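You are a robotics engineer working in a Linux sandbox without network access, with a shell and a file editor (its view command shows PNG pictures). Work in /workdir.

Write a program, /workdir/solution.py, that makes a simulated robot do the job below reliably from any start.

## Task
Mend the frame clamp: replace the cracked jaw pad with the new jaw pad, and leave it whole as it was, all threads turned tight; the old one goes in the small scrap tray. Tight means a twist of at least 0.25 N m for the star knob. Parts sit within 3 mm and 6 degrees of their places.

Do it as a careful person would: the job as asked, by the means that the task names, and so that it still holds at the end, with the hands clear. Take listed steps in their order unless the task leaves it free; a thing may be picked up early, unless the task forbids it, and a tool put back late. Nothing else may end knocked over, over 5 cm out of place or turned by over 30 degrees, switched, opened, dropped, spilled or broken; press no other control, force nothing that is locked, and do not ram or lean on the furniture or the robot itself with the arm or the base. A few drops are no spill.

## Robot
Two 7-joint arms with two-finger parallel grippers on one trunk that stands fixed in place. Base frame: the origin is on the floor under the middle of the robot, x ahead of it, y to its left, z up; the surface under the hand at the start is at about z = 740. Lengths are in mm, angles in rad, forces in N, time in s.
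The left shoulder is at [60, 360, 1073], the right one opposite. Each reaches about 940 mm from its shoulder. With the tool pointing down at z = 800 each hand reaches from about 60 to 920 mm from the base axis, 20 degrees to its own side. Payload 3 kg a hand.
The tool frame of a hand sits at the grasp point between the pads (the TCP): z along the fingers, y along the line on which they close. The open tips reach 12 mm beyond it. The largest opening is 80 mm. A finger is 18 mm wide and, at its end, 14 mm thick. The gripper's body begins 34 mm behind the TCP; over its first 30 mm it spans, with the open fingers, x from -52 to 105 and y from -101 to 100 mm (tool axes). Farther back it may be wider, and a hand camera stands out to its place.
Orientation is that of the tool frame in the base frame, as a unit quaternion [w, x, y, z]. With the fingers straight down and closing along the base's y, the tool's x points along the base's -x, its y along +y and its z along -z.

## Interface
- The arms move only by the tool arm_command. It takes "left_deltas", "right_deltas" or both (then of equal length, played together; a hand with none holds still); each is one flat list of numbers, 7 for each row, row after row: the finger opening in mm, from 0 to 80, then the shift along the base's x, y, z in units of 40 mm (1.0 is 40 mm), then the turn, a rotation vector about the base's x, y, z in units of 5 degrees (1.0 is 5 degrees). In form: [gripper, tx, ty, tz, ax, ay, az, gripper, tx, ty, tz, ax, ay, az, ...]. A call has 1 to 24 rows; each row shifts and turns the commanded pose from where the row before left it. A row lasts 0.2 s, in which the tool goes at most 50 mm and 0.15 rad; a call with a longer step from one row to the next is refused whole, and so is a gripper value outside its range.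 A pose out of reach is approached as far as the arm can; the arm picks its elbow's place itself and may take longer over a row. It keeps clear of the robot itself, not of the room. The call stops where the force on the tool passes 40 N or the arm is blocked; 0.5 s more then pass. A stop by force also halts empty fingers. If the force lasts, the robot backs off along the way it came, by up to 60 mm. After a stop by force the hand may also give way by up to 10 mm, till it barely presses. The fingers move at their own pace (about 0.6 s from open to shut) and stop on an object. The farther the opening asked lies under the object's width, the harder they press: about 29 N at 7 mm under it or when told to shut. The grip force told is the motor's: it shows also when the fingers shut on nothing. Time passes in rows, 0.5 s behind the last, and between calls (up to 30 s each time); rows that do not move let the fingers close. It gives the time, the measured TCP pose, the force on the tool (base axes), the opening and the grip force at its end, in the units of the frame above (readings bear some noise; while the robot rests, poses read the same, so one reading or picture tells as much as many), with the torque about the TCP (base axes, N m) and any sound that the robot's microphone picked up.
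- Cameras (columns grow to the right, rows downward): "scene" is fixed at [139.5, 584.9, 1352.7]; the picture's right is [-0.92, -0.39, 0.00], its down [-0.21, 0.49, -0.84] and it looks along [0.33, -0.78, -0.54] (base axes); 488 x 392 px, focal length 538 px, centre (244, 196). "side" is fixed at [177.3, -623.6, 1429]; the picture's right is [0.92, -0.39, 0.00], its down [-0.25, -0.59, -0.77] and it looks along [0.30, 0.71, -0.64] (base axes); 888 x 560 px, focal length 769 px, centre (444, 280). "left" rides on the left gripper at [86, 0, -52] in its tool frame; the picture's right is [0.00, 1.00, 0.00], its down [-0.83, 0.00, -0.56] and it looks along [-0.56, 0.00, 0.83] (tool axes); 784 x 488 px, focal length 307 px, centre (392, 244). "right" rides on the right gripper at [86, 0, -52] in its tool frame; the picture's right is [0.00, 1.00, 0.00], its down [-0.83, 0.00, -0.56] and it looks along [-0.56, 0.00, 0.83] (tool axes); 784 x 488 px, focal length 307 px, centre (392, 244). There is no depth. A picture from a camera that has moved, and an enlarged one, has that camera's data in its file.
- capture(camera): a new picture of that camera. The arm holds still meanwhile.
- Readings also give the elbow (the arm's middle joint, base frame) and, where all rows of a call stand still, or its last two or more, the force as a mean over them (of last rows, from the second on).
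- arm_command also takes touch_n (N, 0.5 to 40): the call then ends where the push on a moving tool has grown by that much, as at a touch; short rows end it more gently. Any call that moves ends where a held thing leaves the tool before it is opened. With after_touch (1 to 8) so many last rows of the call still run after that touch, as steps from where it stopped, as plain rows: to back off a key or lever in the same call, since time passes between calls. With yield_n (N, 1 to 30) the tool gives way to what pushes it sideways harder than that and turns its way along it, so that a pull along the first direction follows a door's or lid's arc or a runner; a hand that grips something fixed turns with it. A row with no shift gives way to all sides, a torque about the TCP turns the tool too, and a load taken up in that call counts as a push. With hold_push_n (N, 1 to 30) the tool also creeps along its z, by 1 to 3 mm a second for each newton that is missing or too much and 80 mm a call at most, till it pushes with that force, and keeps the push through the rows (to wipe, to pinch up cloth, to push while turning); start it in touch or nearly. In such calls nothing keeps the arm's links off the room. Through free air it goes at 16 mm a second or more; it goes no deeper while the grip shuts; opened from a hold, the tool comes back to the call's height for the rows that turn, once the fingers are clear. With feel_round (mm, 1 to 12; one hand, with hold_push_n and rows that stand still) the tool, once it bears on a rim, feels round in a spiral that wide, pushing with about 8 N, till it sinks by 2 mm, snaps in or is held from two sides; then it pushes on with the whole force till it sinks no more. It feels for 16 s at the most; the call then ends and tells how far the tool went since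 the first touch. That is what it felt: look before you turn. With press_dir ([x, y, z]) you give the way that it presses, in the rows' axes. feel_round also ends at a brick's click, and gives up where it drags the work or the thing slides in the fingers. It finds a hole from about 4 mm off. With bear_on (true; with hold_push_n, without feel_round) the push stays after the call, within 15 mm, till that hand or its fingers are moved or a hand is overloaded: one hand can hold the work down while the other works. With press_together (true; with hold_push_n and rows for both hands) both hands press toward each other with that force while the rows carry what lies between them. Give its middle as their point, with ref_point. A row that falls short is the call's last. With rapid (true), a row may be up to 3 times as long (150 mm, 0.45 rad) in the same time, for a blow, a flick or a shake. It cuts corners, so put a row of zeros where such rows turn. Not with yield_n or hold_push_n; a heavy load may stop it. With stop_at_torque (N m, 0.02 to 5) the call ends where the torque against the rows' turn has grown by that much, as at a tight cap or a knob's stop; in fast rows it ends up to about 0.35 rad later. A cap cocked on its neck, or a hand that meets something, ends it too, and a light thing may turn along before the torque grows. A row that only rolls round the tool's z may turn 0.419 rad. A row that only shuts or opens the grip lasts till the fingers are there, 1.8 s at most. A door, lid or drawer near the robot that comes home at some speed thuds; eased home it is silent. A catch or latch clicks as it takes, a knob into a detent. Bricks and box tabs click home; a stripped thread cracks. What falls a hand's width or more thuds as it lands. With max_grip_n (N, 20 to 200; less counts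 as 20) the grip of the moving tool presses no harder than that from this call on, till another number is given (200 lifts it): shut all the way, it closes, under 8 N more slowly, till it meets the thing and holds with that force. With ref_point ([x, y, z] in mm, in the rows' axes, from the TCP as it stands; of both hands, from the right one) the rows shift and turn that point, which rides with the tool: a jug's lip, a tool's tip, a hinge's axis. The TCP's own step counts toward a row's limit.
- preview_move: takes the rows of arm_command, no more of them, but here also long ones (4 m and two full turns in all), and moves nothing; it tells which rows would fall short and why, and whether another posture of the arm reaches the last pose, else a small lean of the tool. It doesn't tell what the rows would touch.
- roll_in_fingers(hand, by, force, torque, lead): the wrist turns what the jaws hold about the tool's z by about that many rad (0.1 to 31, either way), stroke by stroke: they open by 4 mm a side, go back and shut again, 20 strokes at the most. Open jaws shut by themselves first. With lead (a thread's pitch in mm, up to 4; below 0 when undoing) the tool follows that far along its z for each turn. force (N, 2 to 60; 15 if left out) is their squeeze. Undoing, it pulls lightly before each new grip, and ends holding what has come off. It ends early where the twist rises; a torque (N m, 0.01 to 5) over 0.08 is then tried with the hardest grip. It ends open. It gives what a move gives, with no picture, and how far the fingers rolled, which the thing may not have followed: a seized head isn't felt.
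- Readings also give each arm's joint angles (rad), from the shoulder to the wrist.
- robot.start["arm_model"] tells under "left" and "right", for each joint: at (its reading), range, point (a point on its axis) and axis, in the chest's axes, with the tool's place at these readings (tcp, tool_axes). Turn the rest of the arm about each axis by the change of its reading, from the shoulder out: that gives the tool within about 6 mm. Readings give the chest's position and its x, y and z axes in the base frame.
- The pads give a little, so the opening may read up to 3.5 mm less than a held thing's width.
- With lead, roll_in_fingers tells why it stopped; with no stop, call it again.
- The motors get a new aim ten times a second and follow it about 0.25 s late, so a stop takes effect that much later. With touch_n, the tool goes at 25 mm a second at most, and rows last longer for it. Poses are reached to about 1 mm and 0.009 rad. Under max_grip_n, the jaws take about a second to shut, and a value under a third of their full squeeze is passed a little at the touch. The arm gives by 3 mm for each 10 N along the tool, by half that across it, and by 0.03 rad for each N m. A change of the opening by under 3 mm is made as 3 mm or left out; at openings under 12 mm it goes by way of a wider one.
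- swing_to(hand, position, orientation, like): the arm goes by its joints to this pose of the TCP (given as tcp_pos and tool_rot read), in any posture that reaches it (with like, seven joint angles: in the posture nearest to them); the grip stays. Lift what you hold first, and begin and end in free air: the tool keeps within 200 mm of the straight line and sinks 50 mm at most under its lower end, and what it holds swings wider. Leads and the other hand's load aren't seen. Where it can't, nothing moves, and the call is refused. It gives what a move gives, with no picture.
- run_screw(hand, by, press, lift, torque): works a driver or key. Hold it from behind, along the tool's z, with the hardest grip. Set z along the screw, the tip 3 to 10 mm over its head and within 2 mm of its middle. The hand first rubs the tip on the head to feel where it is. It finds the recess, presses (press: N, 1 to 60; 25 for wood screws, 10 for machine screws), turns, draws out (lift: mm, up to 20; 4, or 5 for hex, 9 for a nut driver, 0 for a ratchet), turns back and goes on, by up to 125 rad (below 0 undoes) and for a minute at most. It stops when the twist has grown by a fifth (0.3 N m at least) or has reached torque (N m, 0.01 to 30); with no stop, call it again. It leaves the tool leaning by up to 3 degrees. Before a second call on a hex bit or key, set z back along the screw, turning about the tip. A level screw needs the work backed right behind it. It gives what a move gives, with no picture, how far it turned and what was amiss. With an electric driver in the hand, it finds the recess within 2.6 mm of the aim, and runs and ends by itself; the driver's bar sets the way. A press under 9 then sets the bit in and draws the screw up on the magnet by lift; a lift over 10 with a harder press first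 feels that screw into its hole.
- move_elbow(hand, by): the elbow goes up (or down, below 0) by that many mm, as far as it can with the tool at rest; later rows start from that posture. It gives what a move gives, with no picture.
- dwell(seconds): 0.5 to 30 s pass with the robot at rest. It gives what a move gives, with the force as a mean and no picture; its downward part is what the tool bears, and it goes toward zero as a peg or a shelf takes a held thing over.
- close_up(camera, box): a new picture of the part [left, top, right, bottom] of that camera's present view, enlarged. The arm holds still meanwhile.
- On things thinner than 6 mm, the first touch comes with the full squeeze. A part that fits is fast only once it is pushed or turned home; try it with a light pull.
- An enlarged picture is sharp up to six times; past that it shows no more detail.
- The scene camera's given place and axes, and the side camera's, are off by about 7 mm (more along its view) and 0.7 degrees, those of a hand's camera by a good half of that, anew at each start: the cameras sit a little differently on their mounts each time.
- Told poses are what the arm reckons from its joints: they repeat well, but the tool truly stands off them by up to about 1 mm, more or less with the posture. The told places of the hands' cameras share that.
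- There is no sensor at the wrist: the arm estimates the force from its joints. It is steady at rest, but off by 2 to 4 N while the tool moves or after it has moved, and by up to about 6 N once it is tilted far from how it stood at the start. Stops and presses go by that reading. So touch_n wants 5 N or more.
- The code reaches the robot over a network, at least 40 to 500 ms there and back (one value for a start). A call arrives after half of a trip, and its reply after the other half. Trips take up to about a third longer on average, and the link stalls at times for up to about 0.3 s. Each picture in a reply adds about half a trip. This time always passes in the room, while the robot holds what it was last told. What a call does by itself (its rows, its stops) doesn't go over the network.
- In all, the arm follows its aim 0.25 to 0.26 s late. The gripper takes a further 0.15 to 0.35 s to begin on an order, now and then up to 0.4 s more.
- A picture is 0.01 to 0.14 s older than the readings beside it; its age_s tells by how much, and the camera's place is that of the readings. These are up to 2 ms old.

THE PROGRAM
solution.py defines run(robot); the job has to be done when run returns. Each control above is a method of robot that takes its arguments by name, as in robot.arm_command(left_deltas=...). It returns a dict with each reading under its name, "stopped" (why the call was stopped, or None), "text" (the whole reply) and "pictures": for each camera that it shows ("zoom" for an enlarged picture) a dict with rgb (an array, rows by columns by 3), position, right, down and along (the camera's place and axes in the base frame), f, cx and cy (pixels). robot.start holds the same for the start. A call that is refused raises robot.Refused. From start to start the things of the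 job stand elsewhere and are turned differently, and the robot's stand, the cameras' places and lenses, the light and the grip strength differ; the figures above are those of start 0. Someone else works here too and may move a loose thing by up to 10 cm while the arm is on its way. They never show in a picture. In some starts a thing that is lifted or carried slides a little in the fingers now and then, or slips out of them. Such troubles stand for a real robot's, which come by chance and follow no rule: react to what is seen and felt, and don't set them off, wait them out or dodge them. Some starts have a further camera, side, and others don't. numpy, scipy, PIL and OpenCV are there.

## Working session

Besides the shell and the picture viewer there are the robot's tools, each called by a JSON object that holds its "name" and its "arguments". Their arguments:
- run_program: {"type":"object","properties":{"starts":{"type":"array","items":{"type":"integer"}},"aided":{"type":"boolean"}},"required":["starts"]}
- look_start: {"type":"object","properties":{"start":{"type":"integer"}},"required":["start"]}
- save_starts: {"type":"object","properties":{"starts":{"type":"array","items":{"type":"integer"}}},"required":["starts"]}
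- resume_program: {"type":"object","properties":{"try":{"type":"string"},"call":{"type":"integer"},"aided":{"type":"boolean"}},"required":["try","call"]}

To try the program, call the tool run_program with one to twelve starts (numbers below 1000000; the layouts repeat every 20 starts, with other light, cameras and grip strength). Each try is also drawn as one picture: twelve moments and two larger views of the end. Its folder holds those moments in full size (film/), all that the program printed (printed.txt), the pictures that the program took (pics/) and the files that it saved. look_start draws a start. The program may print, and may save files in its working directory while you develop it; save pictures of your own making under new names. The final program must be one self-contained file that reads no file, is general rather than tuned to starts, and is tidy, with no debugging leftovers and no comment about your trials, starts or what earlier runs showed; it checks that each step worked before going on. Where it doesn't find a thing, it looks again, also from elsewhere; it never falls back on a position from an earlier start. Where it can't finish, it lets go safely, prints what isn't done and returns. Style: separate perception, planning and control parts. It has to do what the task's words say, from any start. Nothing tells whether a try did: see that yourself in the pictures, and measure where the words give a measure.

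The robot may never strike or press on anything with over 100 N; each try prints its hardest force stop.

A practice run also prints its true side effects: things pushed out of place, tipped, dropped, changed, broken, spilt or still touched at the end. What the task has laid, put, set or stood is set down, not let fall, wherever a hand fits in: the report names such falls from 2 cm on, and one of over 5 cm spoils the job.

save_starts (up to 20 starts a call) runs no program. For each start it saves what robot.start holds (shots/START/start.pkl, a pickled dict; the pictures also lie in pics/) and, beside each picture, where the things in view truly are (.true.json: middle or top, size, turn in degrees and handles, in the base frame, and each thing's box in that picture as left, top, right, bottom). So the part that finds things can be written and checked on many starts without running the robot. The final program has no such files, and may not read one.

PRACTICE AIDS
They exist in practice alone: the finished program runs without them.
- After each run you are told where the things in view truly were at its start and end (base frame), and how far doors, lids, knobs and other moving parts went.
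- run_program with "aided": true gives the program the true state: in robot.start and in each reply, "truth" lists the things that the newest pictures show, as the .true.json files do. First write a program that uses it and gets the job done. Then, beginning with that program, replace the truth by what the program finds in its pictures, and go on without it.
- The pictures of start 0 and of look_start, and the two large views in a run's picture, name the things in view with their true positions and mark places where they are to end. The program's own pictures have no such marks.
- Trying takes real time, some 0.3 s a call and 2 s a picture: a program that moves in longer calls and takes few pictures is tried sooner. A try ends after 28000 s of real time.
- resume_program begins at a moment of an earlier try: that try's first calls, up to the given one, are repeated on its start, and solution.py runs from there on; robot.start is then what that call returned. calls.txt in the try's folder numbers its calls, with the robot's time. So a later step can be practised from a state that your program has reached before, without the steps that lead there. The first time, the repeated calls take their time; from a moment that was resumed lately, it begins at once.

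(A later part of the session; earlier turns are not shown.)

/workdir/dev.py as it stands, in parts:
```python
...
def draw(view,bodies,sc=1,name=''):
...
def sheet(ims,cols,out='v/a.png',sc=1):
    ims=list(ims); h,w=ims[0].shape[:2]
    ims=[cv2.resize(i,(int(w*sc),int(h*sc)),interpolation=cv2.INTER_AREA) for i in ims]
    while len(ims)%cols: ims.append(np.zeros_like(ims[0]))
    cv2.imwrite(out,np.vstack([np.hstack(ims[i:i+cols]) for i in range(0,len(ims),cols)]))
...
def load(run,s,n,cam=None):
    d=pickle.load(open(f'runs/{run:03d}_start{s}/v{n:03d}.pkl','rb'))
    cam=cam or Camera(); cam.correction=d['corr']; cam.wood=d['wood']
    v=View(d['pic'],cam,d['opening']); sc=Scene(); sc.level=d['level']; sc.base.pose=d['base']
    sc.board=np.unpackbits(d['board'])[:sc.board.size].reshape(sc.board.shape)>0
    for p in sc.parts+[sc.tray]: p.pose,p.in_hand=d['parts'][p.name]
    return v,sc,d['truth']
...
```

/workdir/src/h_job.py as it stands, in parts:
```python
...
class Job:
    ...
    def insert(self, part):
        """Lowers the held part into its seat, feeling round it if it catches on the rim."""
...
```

```bash
cd /workdir; sed -n 1,40p src/e_scene.py; cat src/f_plan.py src/g_control.py
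```

```text
# Each colour as a test on a pixel's tints less those of the board's wood.
COLOURS = {
    "green": lambda light, warm, yellow: warm < -0.42,
    "red": lambda light, warm, yellow: (warm > 0.3) & (yellow < 0.05),
    "brass": lambda light, warm, yellow: ((yellow > 0.3) | (light > 0.25)) & (warm > -0.18),
    "brown": lambda light, warm, yellow: (light < -0.4) & (abs(warm - 0.05) < 0.25) & (abs(yellow) < 0.2),
    "black": lambda light, warm, yellow: (light < -0.15) & (yellow < -0.12) & (abs(warm + 0.15) < 0.25),
    "wood": lambda light, warm, yellow: (abs(warm + yellow) < 0.2) & (abs(warm - yellow) < 0.2),
}

FLAT_SLACK = (2, 2, 0.1, 0.05, 0.05, 3)
LOOSE_SLACK = (2, 2, 0.5, 2, 2, 3)
BASE_SLACK = (0.5, 0.5, 0.05, 0.02, 0.02, 0.5)
HELD_SLACK = (3, 0.5, 3, 1, 8, 1.5)
GOOD_SUPPORT, SURE_SUPPORT, GOOD_LIKENESS = 0.45, 0.68, 0.25

CELL = 2.0
GRID_CORNER, GRID_SIZE = np.array([150.0, -700.0]), (450, 700)


def cells(points):
    """The column and row of points on the grid that covers the bench."""
    index = np.round((np.asarray(points)[..., :2] - GRID_CORNER) / CELL).astype(np.int32)
    return np.clip(index, 0, np.array(GRID_SIZE) - 1)


def on_grid(grid, points):
    index = cells(points)
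    return grid[index[..., 1], index[..., 0]]


def grid_points(z):
    x, y = np.meshgrid(*(GRID_CORNER[i] + CELL * np.arange(GRID_SIZE[i]) for i in (0, 1)))
    return np.stack([x, y, np.full(x.shape, z)], 2)


def grown(mask, radius):
    disc = cv2.getStructuringElement(cv2.MORPH_ELLIPSE, (2 * int(abs(radius)) + 1,) * 2)
    return (cv2.dilate if radius > 0 else cv2.erode)(mask.astype(np.uint8), disc).astype(bool)

# ============================================================== planning

class Reach:
    """Which tool poses one arm takes with ease, and how it goes between them."""

    SPAN = 797.0
    WRIST_PLAY = 140.0

    def __init__(self, side):
        self.sign = 1 if side == "left" else -1
        self.shoulder = np.array([60.0, 360.0 * self.sign, 1073.0])

    def easy_yaw(self, points):
        """The tool's yaw at which the wrist is in the middle of its play."""
        out = points - self.shoulder
        return np.degrees(np.arctan2(out[..., 1], out[..., 0])) - 44 * self.sign

    def wrist_turn(self, tools):
        yaw = np.degrees(np.arctan2(-tools[..., 1, 0] - tools[..., 0, 1], tools[..., 1, 1] - tools[..., 0, 0]))
        return wrap(yaw - self.easy_yaw(tools[..., :3, 3]))

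    def yaw(self, tools):
        return self.easy_yaw(tools[..., :3, 3]) + self.wrist_turn(tools)

    def span(self, tools):
        """How far the wrist is from the shoulder."""
        return np.linalg.norm(tools[..., :3, 3] - 210 * tools[..., :3, 2] - self.shoulder, axis=-1)

    def drawn_in(self, tool):
        """The pose, moved level toward the shoulder until it is well within reach."""
        while self.span(tool) > self.SPAN - 40:
            tool = shift(*5 * unit((self.shoulder - tool[:3, 3])[:2])) @ tool
        return tool

    def strain(self, tools):
        """How awkward each tool pose is; infinite if the arm can't take it."""
        tilt = np.degrees(np.arccos(np.clip(-tools[..., 2, 2], -1, 1)))
        wrist = np.abs(self.wrist_turn(tools))
        return np.where((self.span(tools) < self.SPAN) & (wrist < self.WRIST_PLAY) & (tilt < 52),
                        (wrist / 100) ** 2 + tilt / 8, np.inf)

    def between(self, start, end, step):
        """Poses along a straight line, with the wrist turning the way that it can."""
        yaws = self.yaw(start), self.yaw(end)
        upright = turn("z", -yaws[0]) @ start
        tilt = rotation_vector(turn("z", -yaws[1]) @ end @ inverse(upright))
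        way = end[:3, 3] - start[:3, 3]
        angle = np.hypot(yaws[1] - yaws[0], np.degrees(np.linalg.norm(tilt)))
        count = int(np.ceil(max(np.linalg.norm(way) / step, angle / 8.0, 1)))
        poses = []
        for share in np.arange(1, count + 1) / count:
            pose = turn("z", yaws[0] + share * (yaws[1] - yaws[0])) @ nudge([0, 0, 0, *(share * tilt)]) @ upright
            pose[:3, 3] = start[:3, 3] + share * way
            poses.append(pose)
        return poses


class Relief:
    """How high things stand on the bench. Whatever is well off the board counts as tall."""

    def __init__(self, scene, without=None):
        x, y, _ = np.moveaxis(grid_points(0), 2, 0)
        beside = np.maximum(y - y[scene.board].max(), y[scene.board].min() - y) - 60
        behind = 3 * (x - x[scene.board].max() - 25)
        heights = np.where(scene.board, scene.level, scene.level - BOARD_THICKNESS)
        heights = (heights + np.maximum(np.clip(beside, 0, 120), np.clip(behind, 0, 280))).astype(np.float32)
        bodies = [Body(CRADLE, scene.base.pose)] + [b for b in scene.bodies(without) if not b.in_hand]
        triangles = np.concatenate([apply(body.pose, body.shape.triangles) for body in bodies])
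        tops = triangles[:, :, 2].max(1)
        things = np.zeros_like(heights)
        for index in np.argsort(tops):
            cv2.fillConvexPoly(things, cells(triangles[index]), float(tops[index]))
        self.taken = things > 0
        self.heights = cv2.dilate(np.maximum(heights, things), np.ones((3, 3), np.uint8))
        self.level = scene.level

    def clearance(self, tool, points):
        placed = apply(tool, points)
        return float(np.min(placed[:, 2] - on_grid(self.heights, placed)))

    def route(self, reach, start, end, points):
        """Waypoints on which these points of the tool pass over all things, also over moved ones."""
        height = -np.inf
        for tool in reach.between(start, end, 8.0):
            room = min(self.clearance(tool, points), apply(tool, points)[:, 2].min() - self.level - 30)
            if room < 9:
                height = max(height, tool[2, 3] + 9 - room)
        raised = [at_height(pose, height) for pose in (start, end) if pose[2, 3] < height]
        return raised + [end]


Grip = namedtuple("Grip", "tool pinch opening cost")
Goals = namedtuple("Goals", "kind poses costs")


def pinch_pose(part, pinch, side, tilt=0.0):
    """The tool pose that takes a part by a pinch, from as nearly above as can be."""
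    across = side * part.pose[:3, :3] @ np.asarray(pinch.axis, float)
    along = unit(across[2] * across - (0, 0, 1))
    tool = shift(*apply(part.pose, pinch.middle))
    tool[:3, :3] = np.column_stack([np.cross(across, along), across, along])
    return tool @ turn("y", tilt) @ shift(z=-pinch.rise)


def possible_grips(part, reach, relief):
    for pinch, (room, squeeze_cost) in itertools.product(part.design.pinches, ((16, 0), (7, 2))):
        if abs(part.pose[2, :3] @ pinch.axis) > 0.75:
            continue
        points = hand_underside(pinch.width + room, pinch.width)
        for side, tilt in itertools.product((1, -1), (0, 10, -10, 20, -20, 32, -32, 45, -45)):
            tool = pinch_pose(part, pinch, side, tilt)
            cost = float(reach.strain(tool)) + squeeze_cost
            lift = max(0.0, 1.0 - relief.clearance(tool, points)) if np.isfinite(cost) else np.inf
            if lift <= pinch.spare:
                yield Grip(shift(z=lift) @ tool, pinch, pinch.width + room, cost + lift / 8)


def plan_put(hold, pinch, start, goals, reach, relief):
    """The easiest way to bring a part, held at `hold` in the tool frame, to one of its goals."""
    tools = goals.poses @ inverse(hold)
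    costs = goals.costs + reach.strain(tools) + np.abs(reach.yaw(tools) - reach.yaw(start)) / 200
    for room in (12, 6):
        points = hand_underside(pinch.width + room, pinch.width)
        for index in np.argsort(costs)[:150]:
            if np.isfinite(costs[index]) and relief.clearance(tools[index], points) > -0.8:
                return Grip(tools[index], pinch, pinch.width + room, costs[index] + (12 - room) / 6)
    return None


def plan_take(part, goals, start, reach, relief, failures):
    """The grip with which a part is best taken and brought to one of its goals, or None."""
    def effort(grip):
        again = sum(gap_xy(grip.tool, tool) < 10 and twist_between(grip.tool, tool) < 8 for tool in failures)
        return grip.cost + 1.5 * again + abs(reach.yaw(grip.tool) - reach.yaw(start)) / 400

    best, chosen = np.inf, None
    for grip in sorted(possible_grips(part, reach, relief), key=effort):
        if effort(grip) >= best:
            break
        put = plan_put(inverse(grip.tool) @ part.pose, grip.pinch, grip.tool, goals, reach, relief)
        if put is not None and effort(grip) + put.cost < best:
            best, chosen = effort(grip) + put.cost, grip
    return chosen


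def seat_goals(scene, part):
    if part is scene.knob:
        poses = [scene.seat(part) @ shift(z=THREAD_LENGTH) @ spin for spin in spins(12)]
    else:
        poses = [scene.seat(part) @ twin for twin in part.design.twins]
    return Goals("seat", np.array(poses), np.zeros(len(poses)))


def resting(part, orientation):
    """A part's pose in some orientation, with its middle over the origin and its foot at zero."""
    pose = shift(*-apply(orientation, part.shape.middle)) @ orientation
    return shift(z=-apply(pose, part.shape.points)[:, 2].min()) @ pose


def tray_goals(scene, part):
    poses, costs = [], []
    for rest, spin in itertools.product(part.design.rests, spins(15)):
        pose = resting(part, spin @ rest)
        room = np.array([49.0, 38.0]) - np.abs(apply(pose, part.shape.points)[:, :2]).max(0)
        for place in lattice([-1, 0, 1], [-1, 0, 1]) * np.clip(room - 6, 0, None):
            poses.append(scene.tray.pose @ shift(*place, TRAY_FLOOR) @ pose)
            costs.append(np.linalg.norm(place) / 15)
    return Goals("tray", np.array(poses), np.array(costs))


def parking_goals(scene, part, relief):
    """Upright places on plain board, clear of all things and near the clamp."""
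    def distances(mask):
        return CELL * cv2.distanceTransform(mask.astype(np.uint8), cv2.DIST_L2, 5)

    free = (distances(scene.bare) > 10) & (distances(~relief.taken) > 30)
    stud = scene.base.pose[:3, 3]
    places = stud + lattice(np.arange(-190, 31, 20), np.arange(-260, 261, 20), [0])
    flips = [np.eye(4), turn("x", 180)] if part is scene.washer else [np.eye(4)]
    poses, costs = [], []
    for spin, flip in itertools.product(spins(15), flips):
        pose = resting(part, spin @ flip)
        fits = on_grid(free, places[:, None] + apply(pose, part.shape.points[::5])).all(1)
        poses += [shift(*place) @ pose for place in places[fits]]
        costs += [np.linalg.norm(place - stud) / 100 for place in places[fits]]
    return Goals("board", np.array(poses).reshape(-1, 4, 4), np.array(costs))


def next_errand(scene):
    """The part to be dealt with next and where it is to go, or None when all are in place."""
    order = [scene.new_pad, scene.jaw, scene.washer, scene.knob]
    done = list(itertools.takewhile(scene.is_seated, order[:3]))
    if len(done) == 3 and scene.on_stud():
        done.append(scene.knob)
    in_the_way = sorted((part for part in scene.parts if part not in done and scene.on_clamp(part)),
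                        key=lambda part: -part.points[:, 2].min())
    open_jobs = ([] if scene.is_scrapped() else [scene.old_pad]) + order[len(done):]
    queue = [part for part in scene.parts if part.in_hand] + in_the_way + open_jobs
    if not queue:
        return None
    part = queue[0]
    if part is scene.old_pad:
        return part, "tray"
    return part, "seat" if part is order[len(done):][0] and in_the_way in ([], [part]) else "board"


def frame_box(points, margin):
    """The part of a hand camera's picture that holds these points of its frame."""
    depth = np.maximum(points[:, 2:], 30.0)
    pixels = HAND_PICTURE / 2 + HAND_FOCAL * points[:, :2] / depth
    low = np.clip((pixels - HAND_FOCAL * margin / depth).min(0), 0, HAND_PICTURE)
    high = np.clip((pixels + HAND_FOCAL * margin / depth).max(0), 0, HAND_PICTURE)
    size = HAND_PICTURE * np.clip(((high - low) / HAND_PICTURE).max(), 1 / 5, 1)
    corner = np.clip((low + high - size) / 2, 0, HAND_PICTURE - size)
    return [int(round(value)) for value in (*corner, *(corner + size))]


def viewpoint(target, distance, yaw, pitch=0.0):
    """The tool pose at which the hand's camera looks at a point from that far."""
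    tool = turn("z", yaw) @ turn("y", pitch) @ DOWN
    return shift(*(np.asarray(target) - apply(tool @ MOUNT, (0, 0, distance)))) @ tool


def helix(start, axis_point, degrees, lead, step):
    """Poses that roll the tool about an upright axis, rising by `lead` for each turn."""
    count = max(1, int(np.ceil(abs(degrees) / step)))
    return [shift(z=lead * angle / 360) @ about(axis_point, turn("z", angle)) @ start
            for angle in degrees * np.arange(1, count + 1) / count]


def knob_grip(knob, reach, way):
    """The grip on the knob from which the wrist can turn farthest that way (1 undoes)."""
    tools = [pinch_pose(knob, pinch, side) for pinch in KNOB.pinches for side in (1, -1)]
    index = min((i for i, tool in enumerate(tools) if abs(reach.wrist_turn(tool)) < reach.WRIST_PLAY),
                key=lambda i: way * reach.wrist_turn(tools[i]))
    return Grip(tools[index], KNOB.pinches[index // 2], 66.0, 0.0)


def wound_back(tool, axis_point, reach):
    """The same pose about an upright axis, with all the wrist's play left for turning clockwise."""
    return about(axis_point, turn("z", reach.WRIST_PLAY - 4 - reach.wrist_turn(tool))) @ tool


SEARCH_PATTERN = [(0, 0), (0, 0), (1.2, 0), (-1.2, 0), (0, 1.2), (0, -1.2), (2.4, 0), (-2.4, 0)]


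# =============================================================== control

TOUCH = 7.0


class Mishap(Exception):
    """A step did not go as planned; it can be tried again after a new look."""


class Hand:
    """One arm with its gripper and camera.

    Poses are those of the tool as the camera's told place implies them.
    `aim` is the pose last asked for, from which the next row starts.
    """

    def __init__(self, robot, side):
        self.robot, self.side = robot, side
        self.reach = Reach(side)
        self.camera, self.calibrated = Camera(), False
        self.offset, self.looks = np.zeros(3), 0
        self.read(robot.start)
        self.aim, self.doubt = self.pose.copy(), 1.0
        self.order = min(self.opening, 80.0)

    def read(self, reply):
        w, x, y, z = reply[f"{self.side}_tool_rot"]
        self.pose = shift(*(np.array(reply[f"{self.side}_tcp_pos"]) - self.offset))
        self.pose[:3, :3] = Rotation.from_quat([x, y, z, w]).as_matrix()
        self.force = np.array(reply[f"{self.side}_force"])
        self.torque = np.array(reply[f"{self.side}_torque"])
        self.opening = reply[f"{self.side}_grip_width"]

    def follow(self, poses, **stops):
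        """Runs the tool through poses, one row each. Tells whether it got to the end."""
        for first in range(0, len(poses), 24):
            path, rows = [self.aim, *poses[first:first + 24]], []
            for before, after in zip(path, path[1:]):
                rows += [self.order, *((after - before)[:3, 3] / 40),
                         *(np.degrees(rotation_vector(after @ inverse(before))) / 5)]
            reply = self.robot.arm_command(**{f"{self.side}_deltas": [float(v) for v in rows]}, **stops)
            self.read(reply)
            self.aim = path[-1].copy()
            if reply["stopped"]:
                self.aim, self.doubt = self.pose.copy(), 0.3
                return False
        return True

    def move(self, *waypoints, step=45.0, **stops):
        """Goes straight from each waypoint to the next. Tells whether it got to the end."""
        corners = [self.aim, *waypoints]
        return self.follow([pose for start, end in zip(corners, corners[1:])
                            for pose in self.reach.between(start, end, step)], **stops)

    def go(self, *waypoints, step=45.0):
        """Moves through free air, and learns from the arrival where the rows start from."""
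        if not self.move(*waypoints, step=step):
            raise Mishap(f"the {self.side} hand was stopped on its way")
        error = self.pose[:3, 3] - self.aim[:3, 3]
        if np.linalg.norm(error) > 4 or twist_between(self.pose, self.aim) > 3:
            self.aim, self.doubt = self.pose.copy(), 0.3
            raise Mishap(f"the {self.side} hand fell short of its aim")
        self.doubt += 0.01
        gain = self.doubt / (self.doubt + 0.11)
        self.aim = nudge([*(gain * error), 0, 0, 0]) @ self.aim
        self.aim[:3, :3] = self.aim[:3, :3] @ nudge(
            [0, 0, 0, *(gain * rotation_vector(inverse(self.aim) @ self.pose))])[:3, :3]
        self.doubt *= 1 - gain

    def lower(self, tool, slow_from, beyond=6.0):
        """Feels its way down to a pose and a little past it. Gives how far above it the tool ended."""
        near = shift(z=min(slow_from, self.aim[2, 3] - tool[2, 3])) @ tool
        self.follow(self.reach.between(self.aim, near, 5.0)
                    + self.reach.between(near, shift(z=-beyond) @ tool, 1.8), touch_n=TOUCH)
        return self.pose[2, 3] - tool[2, 3]

    def set_fingers(self, opening):
        self.order = float(np.clip(opening, 0, 80))
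        self.follow([self.aim])

    def look(self, points=None, margin=12.0):
        """Takes a picture, enlarged to these points of the base frame if any are given."""
        if points is None:
            picture = self.robot.capture(camera=self.side)["pictures"][self.side]
        else:
            box = frame_box(apply(inverse(self.pose @ MOUNT @ self.camera.correction), points), margin)
            picture = self.robot.close_up(camera=self.side, box=box)["pictures"]["zoom"]
        view = View(picture, self.camera, self.opening)
        self.looks += 1
        change = (self.pose[:3, 3] - view.tool[:3, 3]) / min(self.looks, 12)
        self.offset += change
        self.aim = shift(*-change) @ self.aim
        self.pose = shift(*-change) @ self.pose
        return view
```

```bash
cd /workdir; cat src/h_job.py; cat devhook.py
```

```text
# =============================================================== the job

HOVER = 65.0
HIGH = 1090.0
TIGHTENING_TORQUE = 0.45
MAX_STEPS, MAX_MISHAPS = 70, 14


class Stuck(Exception):
    """The job can't be finished."""


class Job:
    """Deals with one part after another, each time going by what was last seen."""

    def __init__(self, robot):
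        self.hands = [Hand(robot, side) for side in ("left", "right")]
        self.hand = self.hands[0]
        self.scene = Scene()
        self.held = self.pinch = self.hold_error = None
        self.failed_grips = []
        self.must_regrip = self.tight = False

    def run(self):
        self.get_bearings()
        mishaps = 0
        for _ in range(MAX_STEPS):
            try:
                if not self.step():
                    return
            except Mishap as mishap:
                print(f"Trying again: {mishap}.")
                mishaps += 1
                if mishaps > MAX_MISHAPS:
                    raise Stuck(str(mishap)) from mishap
                self.recover()
        raise Stuck("it took too many steps")

    def step(self):
        """Does what the state of the bench calls for next. Tells whether there was anything."""
        scene = self.scene
        missing = [part for part in (*scene.parts, scene.tray) if part.pose is None]
        errand = next_errand(scene)
        if self.held is not None:
            self.put(*errand)
        elif missing:
            self.search(missing[0])
        elif errand is None and self.tight:
            return False
        elif errand is None:
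            self.tighten()
        elif errand[0] is scene.knob and scene.on_stud():
            self.unscrew()
        else:
            self.take(*errand)
        return True

    def recover(self):
        """Gets the hand free and up, so that the next step can start afresh."""
        hand = self.hand
        if self.held is not None and not self.is_holding():
            self.forget_load()
        if self.held is None:
            hand.set_fingers(max(hand.order, hand.opening + 10))
        if hand.aim[2, 3] < self.scene.level + 160:
            hand.move(shift(z=40) @ hand.aim, step=10)

    # ---- getting about

    def stow(self, hand):
        hand.go(at_height(hand.aim, max(hand.aim[2, 3], HIGH)), shift(400, 500 * hand.reach.sign, HIGH) @ DOWN)

    def use(self, hand):
        if hand is not self.hand:
            self.stow(self.hand)
            self.hand = hand
        if not hand.calibrated:
            self.go_high(self.overview())
            self.calibrate()
            self.scene.learn_wood(hand.look())

    def overview(self, forward=0.0, sideways=0.0):
        """A high pose from which the camera looks nearly straight down on the board."""
        base = self.scene.base.pose
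        x, y = (580.0, 20.0) if base is None else base[:2, 3] + (20, 0)
        return self.hand.reach.drawn_in(shift(x + forward, y + sideways, HIGH) @ turn("y", 28) @ DOWN)

    def go_high(self, tool):
        self.hand.go(at_height(self.hand.aim, max(self.hand.aim[2, 3], HIGH)), tool)

    def travel(self, tool):
        hand = self.hand
        points = hand_underside(max(hand.order, hand.opening), hand.opening)
        if self.held is not None:
            load = self.held.points[::3]
            points = np.concatenate([points, load, load + (0, 0, TIP - load[:, 2].min())])
        hand.go(*Relief(self.scene).route(hand.reach, hand.aim, tool, points))

    # ---- finding things

    def calibrate(self):
        hand = self.hand
        for openings in ((70, 24), (60, 34)):
            gauges = []
            for opening in openings:
                hand.set_fingers(opening)
                gauges.append(hand.look(apply(hand.pose, finger_marks(opening).points), 18))
            hand.set_fingers(80)
            if calibrate_on_fingers(gauges) > SURE_SUPPORT:
                hand.calibrated = True
                return gauges
        raise Stuck(f"the {hand.side} camera does not show its fingers clearly")

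    def get_bearings(self):
        """Calibrates the working hand's camera, measures the clamp and maps the board."""
        hand, scene = self.hand, self.scene
        self.stow(self.hands[1])
        self.go_high(self.overview())
        gauges = self.calibrate()
        for forward, sideways in ((0, 0), (-100, -150), (-100, 180), (100, -100), (100, 150)):
            scene.base.pose = None
            self.go_high(self.overview(forward, sideways))
            if not scene.spot_clamp(hand.look()):
                continue
            self.go_high(self.overview())
            wide, views = hand.look(), []
            for angle in (80, 0, -80):
                target = apply(scene.base.pose, (10, 0, 56))
                tool = hand.reach.drawn_in(viewpoint(target, 200, hand.reach.easy_yaw(target) + angle))
                hand.go(*([] if views else [at_height(tool, HIGH)]), tool)
                views.append(hand.look(apply(scene.base.pose, lattice([-50, 78], [-25, 25], [10, 104])), 10))
            if scene.measure_clamp(views, gauges):
                scene.learn_wood(wide)
                scene.map_board(wide)
                return
        raise Stuck("the clamp was not found")

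    def look_for(self, part, wide):
        """Enlarges each place of a wide view that may be the part. Tells whether it was found."""
        size = np.ptp(part.shape.points, axis=0).max()
        return any(self.scene.recognise(self.hand.look(place[None], 0.7 * size + 15), part, place)
                   for place in self.scene.likely_places(wide, part)[:4])

    def search(self, part):
        self.use(self.hands[0])
        self.hand.order = 80.0
        for forward, sideways in ((0, 0), (60, 130), (60, -130), (-120, 150), (-120, -150)):
            self.go_high(self.overview(forward, sideways))
            if self.look_for(part, self.hand.look()):
                return
        raise Stuck(f"the {part.name} was not found")

    def inspect(self, part, slack=FLAT_SLACK):
        """Looks at a part from where the hand is. Tells whether it is where it was believed to be."""
        scene = self.scene
        if scene.on_clamp(part):
            view = self.hand.look(np.concatenate([part.points, self.clamp_corners()]), 6)
            scene.refit_clamp(view)
        else:
            view = self.hand.look(part.points, 20)
        return scene.confirm(view, part, slack)

    def clamp_corners(self):
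        return apply(self.scene.base.pose, lattice([-49, 78], [-25, 25], [10, 60]))

    # ---- taking and putting

    def choices(self, part, kind, relief):
        """The goals of a part, then those to fall back on."""
        scene = self.scene
        if kind == "seat":
            yield seat_goals(scene, part)
        if kind == "tray" and scene.tray.pose is not None:
            yield tray_goals(scene, part)
        yield parking_goals(scene, part, relief)

    def choose_grip(self, part, kind):
        relief = Relief(self.scene, part)
        for goals in self.choices(part, kind, relief):
            for hand in self.hands:
                grip = plan_take(part, goals, hand.aim, hand.reach, relief, self.failed_grips)
                if grip is not None:
                    return hand, grip
        raise Stuck(f"no hand can take the {part.name} where it lies")

    def take(self, part, kind):
        hand, grip = self.choose_grip(part, kind)
        for _ in range(3):
            self.use(hand)
            hand.order = grip.opening
            self.travel(shift(z=HOVER) @ grip.tool)
            if not self.inspect(part):
                return
            hand, grip = self.choose_grip(part, kind)
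            if hand is self.hand and gap_xy(grip.tool, hand.aim) < 12 and twist_between(grip.tool, hand.aim) < 25:
                break
        else:
            raise Mishap(f"the {part.name} keeps moving")
        lead_in = part.design.lead_in if self.scene.on_clamp(part) else 0.0
        self.reach_for(part, grip)
        self.grasp(part, grip.pinch)
        if not hand.move(shift(z=lead_in + 6) @ hand.aim, step=5, touch_n=15):
            raise Mishap(f"the {part.name} did not come up freely")

    def reach_for(self, part, grip):
        hand = self.hand
        hand.order = grip.opening
        hand.go(at_height(grip.tool, hand.aim[2, 3]))
        if hand.lower(grip.tool, slow_from=4, beyond=0) > 2.5:
            self.failed_grips.append(grip.tool)
            part.pose = None
            raise Mishap(f"the fingers met something on their way to the {part.name}")

    def shut_on(self, part, pinch):
        hand = self.hand
        hand.set_fingers(pinch.width - 10)
        if not -4 < hand.opening - pinch.width < 3:
            self.failed_grips.append(hand.aim)
            part.pose = None
            hand.set_fingers(pinch.width + 12)
            raise Mishap(f"the fingers did not shut on the {part.name}")

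    def grasp(self, part, pinch):
        """Shuts on a part and measures how it sits between the fingers."""
        self.shut_on(part, pinch)
        view = self.hand.look(part.points, 10)
        expected = centred(inverse(view.tool) @ part.pose, pinch)
        part.pose, part.in_hand = expected, True
        self.held, self.pinch, self.must_regrip = part, pinch, False
        seen = self.scene.fit_held(view, part, pinch)
        self.hold_error = np.zeros(3) if seen is None else sight_error(view, part, seen)
        if seen is not None:
            part.pose = shift(*-self.hold_error) @ seen

    def is_holding(self):
        return self.hand.opening > max(self.pinch.width - 6, 2.0)

    def forget_load(self):
        self.held.pose, self.held.in_hand = None, False
        self.held = None

    def check_hold(self, also=()):
        """Measures anew how the held part sits. Gives the view, which shows the other points too."""
        hand, part = self.hand, self.held
        if not self.is_holding():
            raise Mishap(f"the {part.name} slipped out")
        view = hand.look(np.concatenate([apply(hand.pose, part.points), *also]), 10)
        seen = self.scene.fit_held(view, part, self.pinch)
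        if seen is not None:
            part.pose = shift(*-self.hold_error) @ seen
        return view

    def choose_put(self, part, kind):
        relief = Relief(self.scene)
        for goals in self.choices(part, "board" if self.must_regrip else kind, relief):
            put = plan_put(part.pose, self.pinch, self.hand.aim, goals, self.hand.reach, relief)
            if put is not None:
                return goals.kind, put
        raise Stuck(f"there is no place to set down the {part.name}")

    def put(self, part, kind):
        hand, scene = self.hand, self.scene
        if not self.is_holding():
            raise Mishap(f"the {part.name} slipped out")
        kind, put = self.choose_put(part, kind)
        if kind == "seat":
            self.travel(shift(z=max(HOVER, part.design.lead_in + 20)) @ put.tool)
            scene.refit_clamp(self.check_hold([self.clamp_corners()]))
            self.insert(part)
            return
        self.travel(shift(z=HOVER if kind == "tray" else 42) @ put.tool)
        view = self.check_hold([scene.tray.points] if kind == "tray" else [])
        if kind == "tray" and not scene.confirm(view, scene.tray):
            self.look_for(scene.tray, hand.look())
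            return
        kind, put = self.choose_put(part, kind)
        self.travel(shift(z=42) @ put.tool)
        if hand.lower(put.tool, slow_from=6, beyond=12) > 5:
            scene.bare &= np.linalg.norm(grid_points(0) - at_height(put.tool, 0)[:3, 3], axis=2) > 50
            raise Mishap(f"something is in the way of the {part.name}")
        self.release(part, put, resting_z=(put.tool @ part.pose)[2, 3])

    def insert(self, part):
        """Lowers the held part into its seat, feeling round it if it catches on the rim."""
        hand, entry = self.hand, part.design.lead_in - THREAD_LENGTH * (part is self.scene.knob)
        for aside in SEARCH_PATTERN:
            for _ in range(2):
                kind, put = self.choose_put(part, "seat")
                if kind != "seat":
                    self.must_regrip = True
                    return
                if part is self.scene.knob:
                    put = put._replace(tool=wound_back(put.tool, self.scene.base.pose[:3, 3], hand.reach))
                above = shift(z=entry + 6) @ put.tool @ shift(*aside)
                arrived = gap_xy(above, hand.aim) < 4 and abs((above - hand.aim)[2, 3]) < 4
                hand.go(at_height(above, max(above[2, 3], hand.aim[2, 3])), above, step=25)
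                if arrived:
                    break
                self.check_hold()
            short = hand.lower(put.tool @ shift(*aside), slow_from=entry + 6)
            if not self.is_holding():
                raise Mishap(f"the {part.name} slipped out")
            if part is self.scene.knob and short < 2 and self.start_thread():
                return
            if part is not self.scene.knob and short < 3:
                self.release(part, put, resting_z=(put.tool @ part.pose)[2, 3])
                return
            hand.go(shift(z=max(entry + 12 - short, 8)) @ hand.aim, step=8)
        self.must_regrip = True
        raise Mishap(f"the {part.name} does not go into its place")

    def let_go(self, part, opening, resting_z):
        hand = self.hand
        if not self.is_holding():
            raise Mishap(f"the {part.name} slipped out")
        part.pose, part.in_hand, self.held = at_height(hand.pose @ part.pose, resting_z), False, None
        hand.set_fingers(opening)

    def release(self, part, put, resting_z):
        """Lets go, draws back and looks whether the part stayed where it was put."""
        self.let_go(part, put.opening, resting_z)
        self.hand.go(shift(z=HOVER) @ self.hand.aim, step=22)
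        if self.inspect(part, LOOSE_SLACK):
            part.pose = settled(part, resting_z)

    # ---- the knob

    def grip_knob(self, way):
        """Takes a new grip on the knob, at the far end of the wrist's play."""
        hand, knob = self.hands[0], self.scene.knob
        self.use(hand)
        grip = knob_grip(knob, hand.reach, way)
        hand.order = grip.opening
        if gap_xy(hand.aim, knob.pose) < 6 and abs((hand.aim - grip.tool)[2, 3]) < 4:
            back = hand.reach.yaw(grip.tool) - hand.reach.yaw(hand.aim)
            if not hand.follow(helix(hand.aim, knob.pose[:3, 3], back, 0, 22)):
                raise Mishap("the open fingers caught on the star knob")
            found = self.scene.confirm(hand.look(knob.points, 8), knob, (1, 1, 0.05, 0.05, 0.05, 5))
            if found:
                grip = knob_grip(knob, hand.reach, way)
                hand.go(grip.tool)
        else:
            self.travel(shift(z=HOVER) @ grip.tool)
            found = self.inspect(knob)
            if found:
                grip = knob_grip(knob, hand.reach, way)
                self.reach_for(knob, grip)
        if not found:
            raise Mishap("the star knob is not where it should be")
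        self.shut_on(knob, grip.pinch)
        return grip

    def turn_knob(self, way, step, **stops):
        """Turns the gripped knob as far as the wrist goes. Tells whether it went all the way."""
        hand, knob = self.hand, self.scene.knob
        axis, start = knob.pose[:3, 3], hand.reach.yaw(hand.aim)
        stroke = way * hand.reach.WRIST_PLAY - hand.reach.wrist_turn(hand.aim)
        through = hand.follow(helix(hand.aim, axis, stroke, PITCH, step), **stops)
        knob.pose = helix(knob.pose, axis, hand.reach.yaw(hand.pose) - start, PITCH, 360)[-1]
        return through

    def knob_is_free(self):
        """Pulls lightly on the gripped knob, and puts it back if it holds."""
        hand = self.hand
        start, height, pull = hand.aim, hand.pose[2, 3], hand.force[2]
        hand.move(shift(z=3.5) @ start, step=1.8)
        if hand.pose[2, 3] - height + 0.3 * (hand.force[2] - pull) > 1.2:
            return True
        hand.move(start, step=1.8)
        return False

    def unscrew(self):
        hand, scene = self.hands[0], self.scene
        self.tight = False
        while scene.knob_rise() < THREAD_LENGTH + 5:
            grip = self.grip_knob(1)
            if not self.turn_knob(1, 22):
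                raise Mishap("the star knob does not turn")
            if scene.knob_rise() > THREAD_LENGTH - 3 and self.knob_is_free():
                scene.knob.pose = shift(z=3.5) @ scene.knob.pose
                self.grasp(scene.knob, grip.pinch)
                hand.move(shift(z=12) @ hand.aim, step=4, touch_n=15)
                return
            hand.set_fingers(grip.opening)
        raise Stuck("the star knob does not come off")

    def start_thread(self):
        """Turns the held knob on the stud, and lets go of it if it has caught."""
        hand, knob = self.hand, self.scene.knob
        axis = (hand.aim @ knob.pose)[:3, 3]
        hand.move(shift(z=-1) @ hand.aim)
        stroke = -hand.reach.WRIST_PLAY - hand.reach.wrist_turn(hand.aim)
        hand.follow(helix(hand.aim, axis, stroke, PITCH, 15), stop_at_torque=TIGHTENING_TORQUE)
        hand.move(shift(z=1) @ hand.aim)
        if self.knob_is_free():
            return False
        self.let_go(knob, 66, self.scene.seat(knob)[2, 3] + THREAD_LENGTH + PITCH * stroke / 360)
        knob.pose = settled(knob, knob.pose[2, 3])
        return True

    def tighten(self):
        hand, scene = self.hands[0], self.scene
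        while scene.knob_rise() > -3:
            grip = self.grip_knob(-1)
            step = 22 if scene.knob_rise() > 2.2 else 6
            stopped = not self.turn_knob(-1, step, stop_at_torque=TIGHTENING_TORQUE)
            hand.set_fingers(grip.opening)
            if stopped:
                self.tight = True
                hand.go(shift(z=HOVER) @ hand.aim, step=22)
                self.inspect(scene.knob, LOOSE_SLACK)
                return
        raise Stuck("the star knob does not get tight")

    # ---- the end

    def finish(self):
        self.stow(self.hand)


def run(robot):
    job = Job(robot)
    try:
        job.run()
        print("The clamp is mended and the cracked pad is in the scrap tray.")
    except (Stuck, Mishap) as reason:
        print(f"Not finished: {reason}.")
    job.finish()


# ======== development only
import pickle as _pk, time as _t, traceback as _tb
np.set_printoptions(suppress=True,precision=2,linewidth=200)
_S=dict(n=0,truth={},time=0,job=None,views={})
def _log(*a): print(f"[{_S['time']:.0f}]",*a,flush=True)
class _Spy:
    def __init__(s,r): s.r=r; s.start=r.start; s.Refused=r.Refused; s.calls=0; s.note(r.start)
    def note(s,rep):
        for t in rep.get('truth') or []:
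            o=_S['truth'].get(t['name']); j=_S['job']; h=j.held.name if j and j.held else '~'
            if o and 'centre' in t and 'centre' in o and h not in t['name'] and 'shirt' not in t['name']:
                d=np.linalg.norm(np.subtract(t['centre'],o['centre']))
                if (d>7 or abs(t.get('tilt',0)-o.get('tilt',0))>4) and t['name']!=_S.get('lastheld'): _log(f"EVENT {t['name']} {o['centre']} t{o.get('tilt')} -> {t['centre']} t{t.get('tilt')} yaw {t['yaw']}")
            if h in t['name']: _S['lastheld']=t['name']
            elif t['name']==_S.get('lastheld'):
                _S['lastheld']=None
                if _S.get('lost'): _S['lost']=0; _log(f"EVENT landed {t['name']} {t['centre']} t{t.get('tilt')} yaw {t['yaw']}")
            _S['truth'][t['name']]=t
        _S['time']=rep.get('time_s',_S['time'])
    def __getattr__(s,k):
        f=getattr(s.r,k)
        def g(**kw):
            s.calls+=1; _S['calls']=s.calls
            rep=f(**kw); s.note(rep)
            if k=='arm_command':
                h='left' if 'left_deltas' in kw else 'right'
                ex=' | '.join(l for l in rep['text'].split('\n') if l and not l.startswith(('left_','right_','chest','time_s','truth','stopped','left joints','right joints')))[:200]
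                o={a:b for a,b in kw.items() if 'deltas' not in a}
                if rep['stopped'] or 'stop_at_torque' in o or 'sound' in ex:
                    _log(f"   c{s.calls} {o} p={rep[h+'_tcp_pos']} w={rep[h+'_grip_width']} F={rep[h+'_force']} T={rep[h+'_torque']} stop={str(rep['stopped']).replace('stopped in ','').replace(' hand): the','')[:48]} {ex}")
            return rep
        return g
def _true(p):
    for n,t in _S['truth'].items():
        if p.name in n: return t
def _cmp(p,tool=None):
    if p.pose is None: return 'None'
    P=p.pose if not p.in_hand else tool@p.pose
    m=apply(P,p.shape.middle); t=_true(p); s=f"{m} yaw {heading(P):.1f} lean {lean(P):.1f}"
    if t: s+=f" | true-est {np.array(t['centre'])-m} yaw {t['yaw']} tilt {t.get('tilt')}"
    return s
def _wrap(cls,name,after=None,before=None):
    f=getattr(cls,name)
    def g(s,*a,**k):
        if before: before(s,*a,**k)
        t=_t.process_time(); r=f(s,*a,**k); _S['dt']=_t.process_time()-t
        if after: after(s,r,*a,**k)
        return r
    setattr(cls,name,g)
_fit=fit
def fit(views,slacks,*a,**k):
    r=_fit(views,slacks,*a,**k); _S['sup']=[round(float(x),2) for x in r.values()]; return r
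def _pic(view,bodies,tag):
    im=view.rgb[:,:,::-1].copy()
    bodies=[b for b in bodies if b.pose is not None]
    for b in bodies:
        for u,v in view.pixels(visible_edges(view,b,bodies)[0]): cv2.circle(im,(int(u*16),int(v*16)),12,(255,0,255),-1,cv2.LINE_AA,4)
    cv2.putText(im,f"{view.n} {tag}",(3,20),0,0.7,(0,255,255),2); cv2.imwrite(f"o{view.n:03d}.jpg",im,[1,85])
def _looked(h,v,*a,**k):
    _S['n']+=1; v.n=_S['n']; sc=_S['job'].scene
    _pk.dump(dict(pic=dict(rgb=v.rgb,f=v.f,cx=v.centre[0]+.5,cy=v.centre[1]+.5,position=v.told[:3,3],right=v.told[:3,0],down=v.told[:3,1],along=v.told[:3,2]),opening=v.opening,corr=v.camera.correction,wood=v.camera.wood,
      level=sc.level,base=sc.base.pose,board=np.packbits(sc.board),parts={p.name:(p.pose,p.in_hand) for p in sc.parts+[sc.tray]},truth=dict(_S['truth'])),open(f"v{v.n:03d}.pkl",'wb'))
_wrap(Hand,'look',_looked)
def _conf(s,r,view,p,*a):
    _log(f"  v{view.n} confirm {p.name} {r} sup {_S['sup']} like {s.likeness(view,p) if r else -1:.2f} {_cmp(p)}"); _pic(view,s.bodies(),p.name)
_wrap(Scene,'confirm',_conf)
def _rec(s,r,view,p,place):
    _log(f"  v{view.n} recognise {p.name} at {place} {r} {_cmp(p)} cpu {_S['dt']:.1f}"); _pic(view,s.bodies(),'rec '+p.name)
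_wrap(Scene,'recognise',_rec)
_wrap(Scene,'refit_clamp',lambda s,r,view:_log(f"  v{view.n} base {r:.2f} {s.base.pose[:3,3]} {heading(s.base.pose):.2f}"))
_wrap(Scene,'measure_clamp',lambda s,r,*a:_log(f"  clamp {r} {_S['sup']} {s.base.pose[:3,3]} {heading(s.base.pose):.2f}"))
def _held(s,r,view,p,pinch):
    if r is None: _log(f"  v{view.n} held {p.name} FAILED {_S['sup']}"); _pic(view,[p],'held?'); return
    b=Part(p.name,p.design,p.colour); b.pose=r; b.in_hand=True
    if np.linalg.norm(b.middle-p.middle)>3 or twist_between(r,p.pose)>4: _log(f"EVENT slide {p.name} {b.middle-p.middle} {np.degrees(rotation_vector(r@inverse(p.pose)))}")
    _log(f"  v{view.n} held {p.name} sup {_S['sup']} w {view.opening} change {b.middle-p.middle} rot {np.degrees(rotation_vector(r@inverse(p.pose)))} {_cmp(b,view.tool)}"); _pic(view,[b],'held')
_wrap(Scene,'fit_held',_held)
for _n in 'take put search unscrew tighten insert recover start_thread finish'.split():
    _wrap(Job,_n,before=lambda s,*a,_n=_n:_log(f"== {_n}",*[getattr(x,'name',x) for x in a],f"(after call {_S.get('calls',0)})"))
_wrap(Job,'choose_grip',lambda s,r,*a:_log(f"  grip {r[0].side} {r[1].tool[:3,3]} yaw {r[0].reach.yaw(r[1].tool):.0f} tilt {180-lean(r[1].tool):.0f} open {r[1].opening:.0f} cpu {_S['dt']:.1f}"))
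_wrap(Hand,'lower',lambda s,r,tool,*a,**k:_log(f"  lower to {tool[:3,3]} yaw {s.reach.yaw(tool):.0f} tilt {180-lean(tool):.1f} short {r:.2f} off {(s.pose-tool)[:2,3]} F {s.force}"))
_wrap(Job,'knob_is_free',lambda s,r:_log(f"  free {r} z {s.hand.pose[2,3]:.1f} F {s.hand.force}"))
def _lost(s): _S['lost']=1; _log(f"EVENT lost {s.held.name} at {s.hand.pose[:3,3]} w {s.hand.opening}")
_wrap(Job,'forget_load',before=_lost)
_run=run
_init=Job.__init__
def _i(s,r): _S['job']=s; _init(s,r)
Job.__init__=_i
def run(robot):
    import sys,io
    out=sys.stdout
    with open('log.txt','w') as f:
        sys.stdout=f
        try: _run(_Spy(robot))
        except Exception: _tb.print_exc(file=f)
        finally: sys.stdout=out
    print(''.join(l for l in open('log.txt') if not l.startswith('['))[-900:])
```

```bash
cd /workdir; cat dev.py summ.py t4.py mm.py; ls runs | tail -40; nproc; free -g
```

```text
import pickle,numpy as np,cv2,sys,glob,os,time,json
for _f in [0]:
    exec(compile(''.join(open(f).read() for f in sorted(glob.glob('/workdir/src/[a-z]_*.py'))),'solution_all.py','exec'),globals())
def draw(view,bodies,sc=1,name=''):
    im=cv2.resize(view.rgb[:,:,::-1].copy(),None,fx=sc,fy=sc,interpolation=cv2.INTER_CUBIC)
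    for b in bodies:
        if b.pose is None: continue
        pts,along,l=visible_edges(view,b,[x for x in bodies if x.pose is not None])
        for (u,v) in (view.pixels(pts)+0.5)*sc-0.5:
            cv2.circle(im,(int(round(u*16)),int(round(v*16))),14,(255,0,255),-1,cv2.LINE_AA,4)
    cv2.putText(im,name,(3,20),0,0.7,(0,255,255),2)
    return im
def sheet(ims,cols,out='v/a.png',sc=1):
    ims=list(ims); h,w=ims[0].shape[:2]
    ims=[cv2.resize(i,(int(w*sc),int(h*sc)),interpolation=cv2.INTER_AREA) for i in ims]
    while len(ims)%cols: ims.append(np.zeros_like(ims[0]))
    cv2.imwrite(out,np.vstack([np.hstack(ims[i:i+cols]) for i in range(0,len(ims),cols)]))
def show(T): return f"{np.round(T[:3,3],2)} rv={np.round(np.degrees(rotation_vector(T)),2)}"
def data(s,run='010'):
    out,tr=pickle.load(open(f'runs/{run}_start{s}/data.pkl','rb')); L,R=Camera(),Camera()
    return {n:View(p,R if n[0]=='r' else L,w) for n,(p,w) in out.items()},tr
def load(run,s,n,cam=None):
    d=pickle.load(open(f'runs/{run:03d}_start{s}/v{n:03d}.pkl','rb'))
    cam=cam or Camera(); cam.correction=d['corr']; cam.wood=d['wood']
    v=View(d['pic'],cam,d['opening']); sc=Scene(); sc.level=d['level']; sc.base.pose=d['base']
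    sc.board=np.unpackbits(d['board'])[:sc.board.size].reshape(sc.board.shape)>0
    for p in sc.parts+[sc.tray]: p.pose,p.in_hand=d['parts'][p.name]
    return v,sc,d['truth']
np.set_printoptions(suppress=True,precision=2,linewidth=200)
import sys,glob,re
for d in sorted(glob.glob(f'runs/{int(sys.argv[1]):03d}_start*'),key=lambda x:int(x.split('start')[1])):
    print('##',d)
    for l in open(d+'/log.txt'):
        if not l.startswith('[') or 'EVENT' in l or 'FAILED' in l or ' False sup' in l or 'sound' in l or 'left the tool' in l: print('  ',l.rstrip()[:int(sys.argv[2]) if len(sys.argv)>2 else 170])
from dev import *
np.set_printoptions(suppress=True,precision=1)
# offline dry run of the planner on every collected layout
for s in range(1,13):
    V,tr=data(s); S=Scene(); v=V['survey']; p,v.camera.correction,_=pickle.load(open(f'runs/010_start{s}/fit.pkl','rb')); S.assume_whole(p)
    S.learn_wood(v); S.map_board(v)
    S.tray.pose=shift(*tr['small scrap tray']['centre'][:2],S.level)@turn('z',90); t=tr['new jaw pad']; S.new_pad.pose=shift(*t['centre'][:2],S.level)@turn('z',t['yaw'])
    R=[Reach('left'),Reach('right')]; start=shift(500,0,900)@DOWN; o=''; t0=time.time()
    for i in range(14):
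        e=next_errand(S)
        if e is None: break
        part,kind=e; rel=Relief(S,part); g=None
        for goals in ([seat_goals(S,part)] if kind=='seat' else [tray_goals(S,part)] if kind=='tray' else [])+[parking_goals(S,part,rel)]:
            for r in R:
                g=plan_take(part,goals,start,r,rel,[])
                if g: break
            if g: break
        if not g: o+=' STUCK '+part.name; break
        hold=inverse(g.tool)@part.pose; put=plan_put(hold,g.pinch,g.tool,goals,r,rel); part.pose=put.tool@hold
        o+=f" {part.name.split()[-1 if 'pad' not in part.name else 0]}>{goals.kind[0]}{'R' if r.sign<0 else ''}"+(f"/t{180-lean(g.tool):.0f}" if lean(g.tool)<179 else '')+(f"({part.middle[0]-p[0,3]:.0f},{part.middle[1]-p[1,3]:.0f})" if goals.kind=='board' else '')
    print(s,o,'%.0fs'%(time.time()-t0))
import sys,numpy as np,cv2
# mm.py out cols scale files...
out,cols,sc=sys.argv[1],int(sys.argv[2]),float(sys.argv[3])
ims=[cv2.imread(f) for f in sys.argv[4:]]
h,w=ims[0].shape[:2]; h=int(h*sc); w=int(w*sc)
ims=[cv2.resize(i,(w,h),interpolation=cv2.INTER_AREA if sc<1 else cv2.INTER_CUBIC) for i in ims]
for i,f in zip(ims,sys.argv[4:]): cv2.putText(i,'/'.join(f.split('/')[-3:])[-40:],(3,14),0,0.45,(0,255,255),1)
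while len(ims)%cols: ims.append(np.zeros_like(ims[0]))
cv2.imwrite(out,np.vstack([np.hstack(ims[i:i+cols]) for i in range(0,len(ims),cols)]))
010_start1
010_start10
010_start11
010_start12
010_start2
010_start3
010_start4
010_start5
010_start6
010_start7
010_start8
010_start9
011_start1
011_start10
011_start2
011_start4
012_start1
012_start10
012_start2
012_start4
013_start4
014_start1
015_start1
016_start0
016_start11
016_start12
016_start13
016_start14
016_start15
016_start3
016_start5
016_start6
016_start7
016_start8
016_start9
017_start10
018_start10
019_start10
020_start0
021_start0
2
               total        used        free      shared  buff/cache   available
Mem:               3           0           3           0           0           3
Swap:              0           0           0
```

```bash
cd /workdir; grep -n "upper jaw" runs/016_start5/log.txt | cut -c1-150; grep -n "cracked" runs/016_start0/log.txt | cut -c1-190 | head -20
```

```text
40:[196] == take upper jaw board (after call 110)
43:[198]   v28 confirm upper jaw True sup [0.66] like 0.93 [539.39  34.49 810.15] yaw 90.5 lean 0.0 | true-est [ 0.61 -0.49 -0.15] yaw -90.0 tilt 2
46:[205]   v29 held upper jaw sup [0.83] w 43.7 change [0.05 0.09 0.62] rot [-0.4  -1.96 -0.12] [539.5   34.55 809.53] yaw 90.5 lean 2.0 | true-est [ 
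47:[208] == put upper jaw board (after call 117)
48:[211]   v30 held upper jaw sup [0.85] w 43.7 change [-0.99 -0.03  0.71] rot [0.17 0.11 0.08] [570.71 198.69 799.21] yaw 120.0 lean 0.3 | true-est [
51:[219]   v31 confirm upper jaw True sup [0.83] like 0.93 [570.6  199.19 757.69] yaw 119.9 lean 0.1 | true-est [ 0.4  -0.19  0.31] yaw -60.0 tilt 0
80:[267] == take upper jaw seat (after call 154)
82:[269]   v41 confirm upper jaw True sup [0.83] like 0.93 [570.42 199.12 758.01] yaw 119.9 lean 0.0 | true-est [ 0.58 -0.12 -0.01] yaw -60.0 tilt 0
85:[276]   v42 held upper jaw sup [0.8] w 43.7 change [-0.23  0.01  0.3 ] rot [ 0.2   0.11 -0.07] [570.29 198.78 757.72] yaw 120.1 lean 0.1 | true-est
86:[278] == put upper jaw seat (after call 161)
87:[280]   v43 held upper jaw sup [0.87] w 43.7 change [-0.58  0.05  0.4 ] rot [-0.31 -0.19 -0.03] [540.23  35.08 874.73] yaw 90.6 lean 0.2 | true-est
89:[280] == insert upper jaw (after call 163)
90:[282]   v44 held upper jaw sup [0.88] w 43.7 change [-0.38 -0.01  0.25] rot [-0.09  0.02  0.01] [539.66  34.95 849.95] yaw 90.1 lean 0.2 | true-est
94:[294]   v45 confirm upper jaw True sup [0.89] like 0.93 [540.26  34.72 809.58] yaw 90.0 lean 1.8 | true-est [-0.26 -0.72  0.42] yaw -90.0 tilt 2
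52:[216] == take cracked jaw pad tray (after call 124)
55:[218]   v32 confirm cracked jaw pad True sup [0.84] like 0.98 [489.37  19.56 784.52] yaw 90.7 lean 0.0 | true-est [-0.37 -1.56 -0.52] yaw -90.0 tilt 0
58:[225]   v33 held cracked jaw pad sup [0.79] w 38.4 change [-1.29 -0.   -0.19] rot [ 0.06 -0.31  0.16] [489.84  18.27 784.7 ] yaw 90.8 lean 0.3 | true-est [ 0.16  0.73 -0.7 ] yaw -89.0 til
59:[227] == put cracked jaw pad tray (after call 131)
63:[228] EVENT lost cracked jaw pad at [501.24 -69.75 888.03] w 29.6
64:[228] EVENT landed cracked jaw pad [498.0, 22.0, 797.0] t92 yaw -177.0
65:[231] == search cracked jaw pad (after call 134)
66:[236]   v35 recognise cracked jaw pad at [ 521.96 -172.57  764.54] False None cpu 1.4
67:[236]   v36 recognise cracked jaw pad at [698.52  80.34 764.54] False None cpu 1.5
68:[236]   v37 recognise cracked jaw pad at [ 696.96 -378.05  764.54] False None cpu 1.4
69:[236]   v38 recognise cracked jaw pad at [ 504.36 -404.3   764.54] False None cpu 1.5
70:[245]   v40 recognise cracked jaw pad at [698.89  80.67 764.54] False None cpu 1.3
71:[245]   v41 recognise cracked jaw pad at [568.69 248.73 764.54] False None cpu 1.4
72:[245]   v42 recognise cracked jaw pad at [ 533.38 -168.36  764.54] False None cpu 1.4
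73:[245]   v43 recognise cracked jaw pad at [ 501.86 -117.25  764.54] False None cpu 1.2
74:[255]   v45 recognise cracked jaw pad at [698.88  51.82 764.54] False None cpu 1.3
75:[255]   v46 recognise cracked jaw pad at [ 521.34 -174.74  764.54] False None cpu 1.4
76:[255]   v47 recognise cracked jaw pad at [ 508.99 -400.66  764.54] False None cpu 1.4
77:[255]   v48 recognise cracked jaw pad at [460.29  22.22 764.54] False None cpu 1.3
78:[265]   v50 recognise cracked jaw pad at [ 485.56 -101.4   764.54] False None cpu 1.1
```

```bash
cd /workdir; cat > /tmp/a.py <<'E'
import sys; sys.path.insert(0,'/workdir')
from dev import *
ims=[]
for r,s,n in ((16,5,31),(16,5,42),(16,0,34),(16,0,39)):
    v,sc,t=load(r,s,n); ims.append(draw(v,[],1,f'{r} {s} {n}'))
sheet(ims,2)
E
python3 /tmp/a.py
```

```text
(no output)
```

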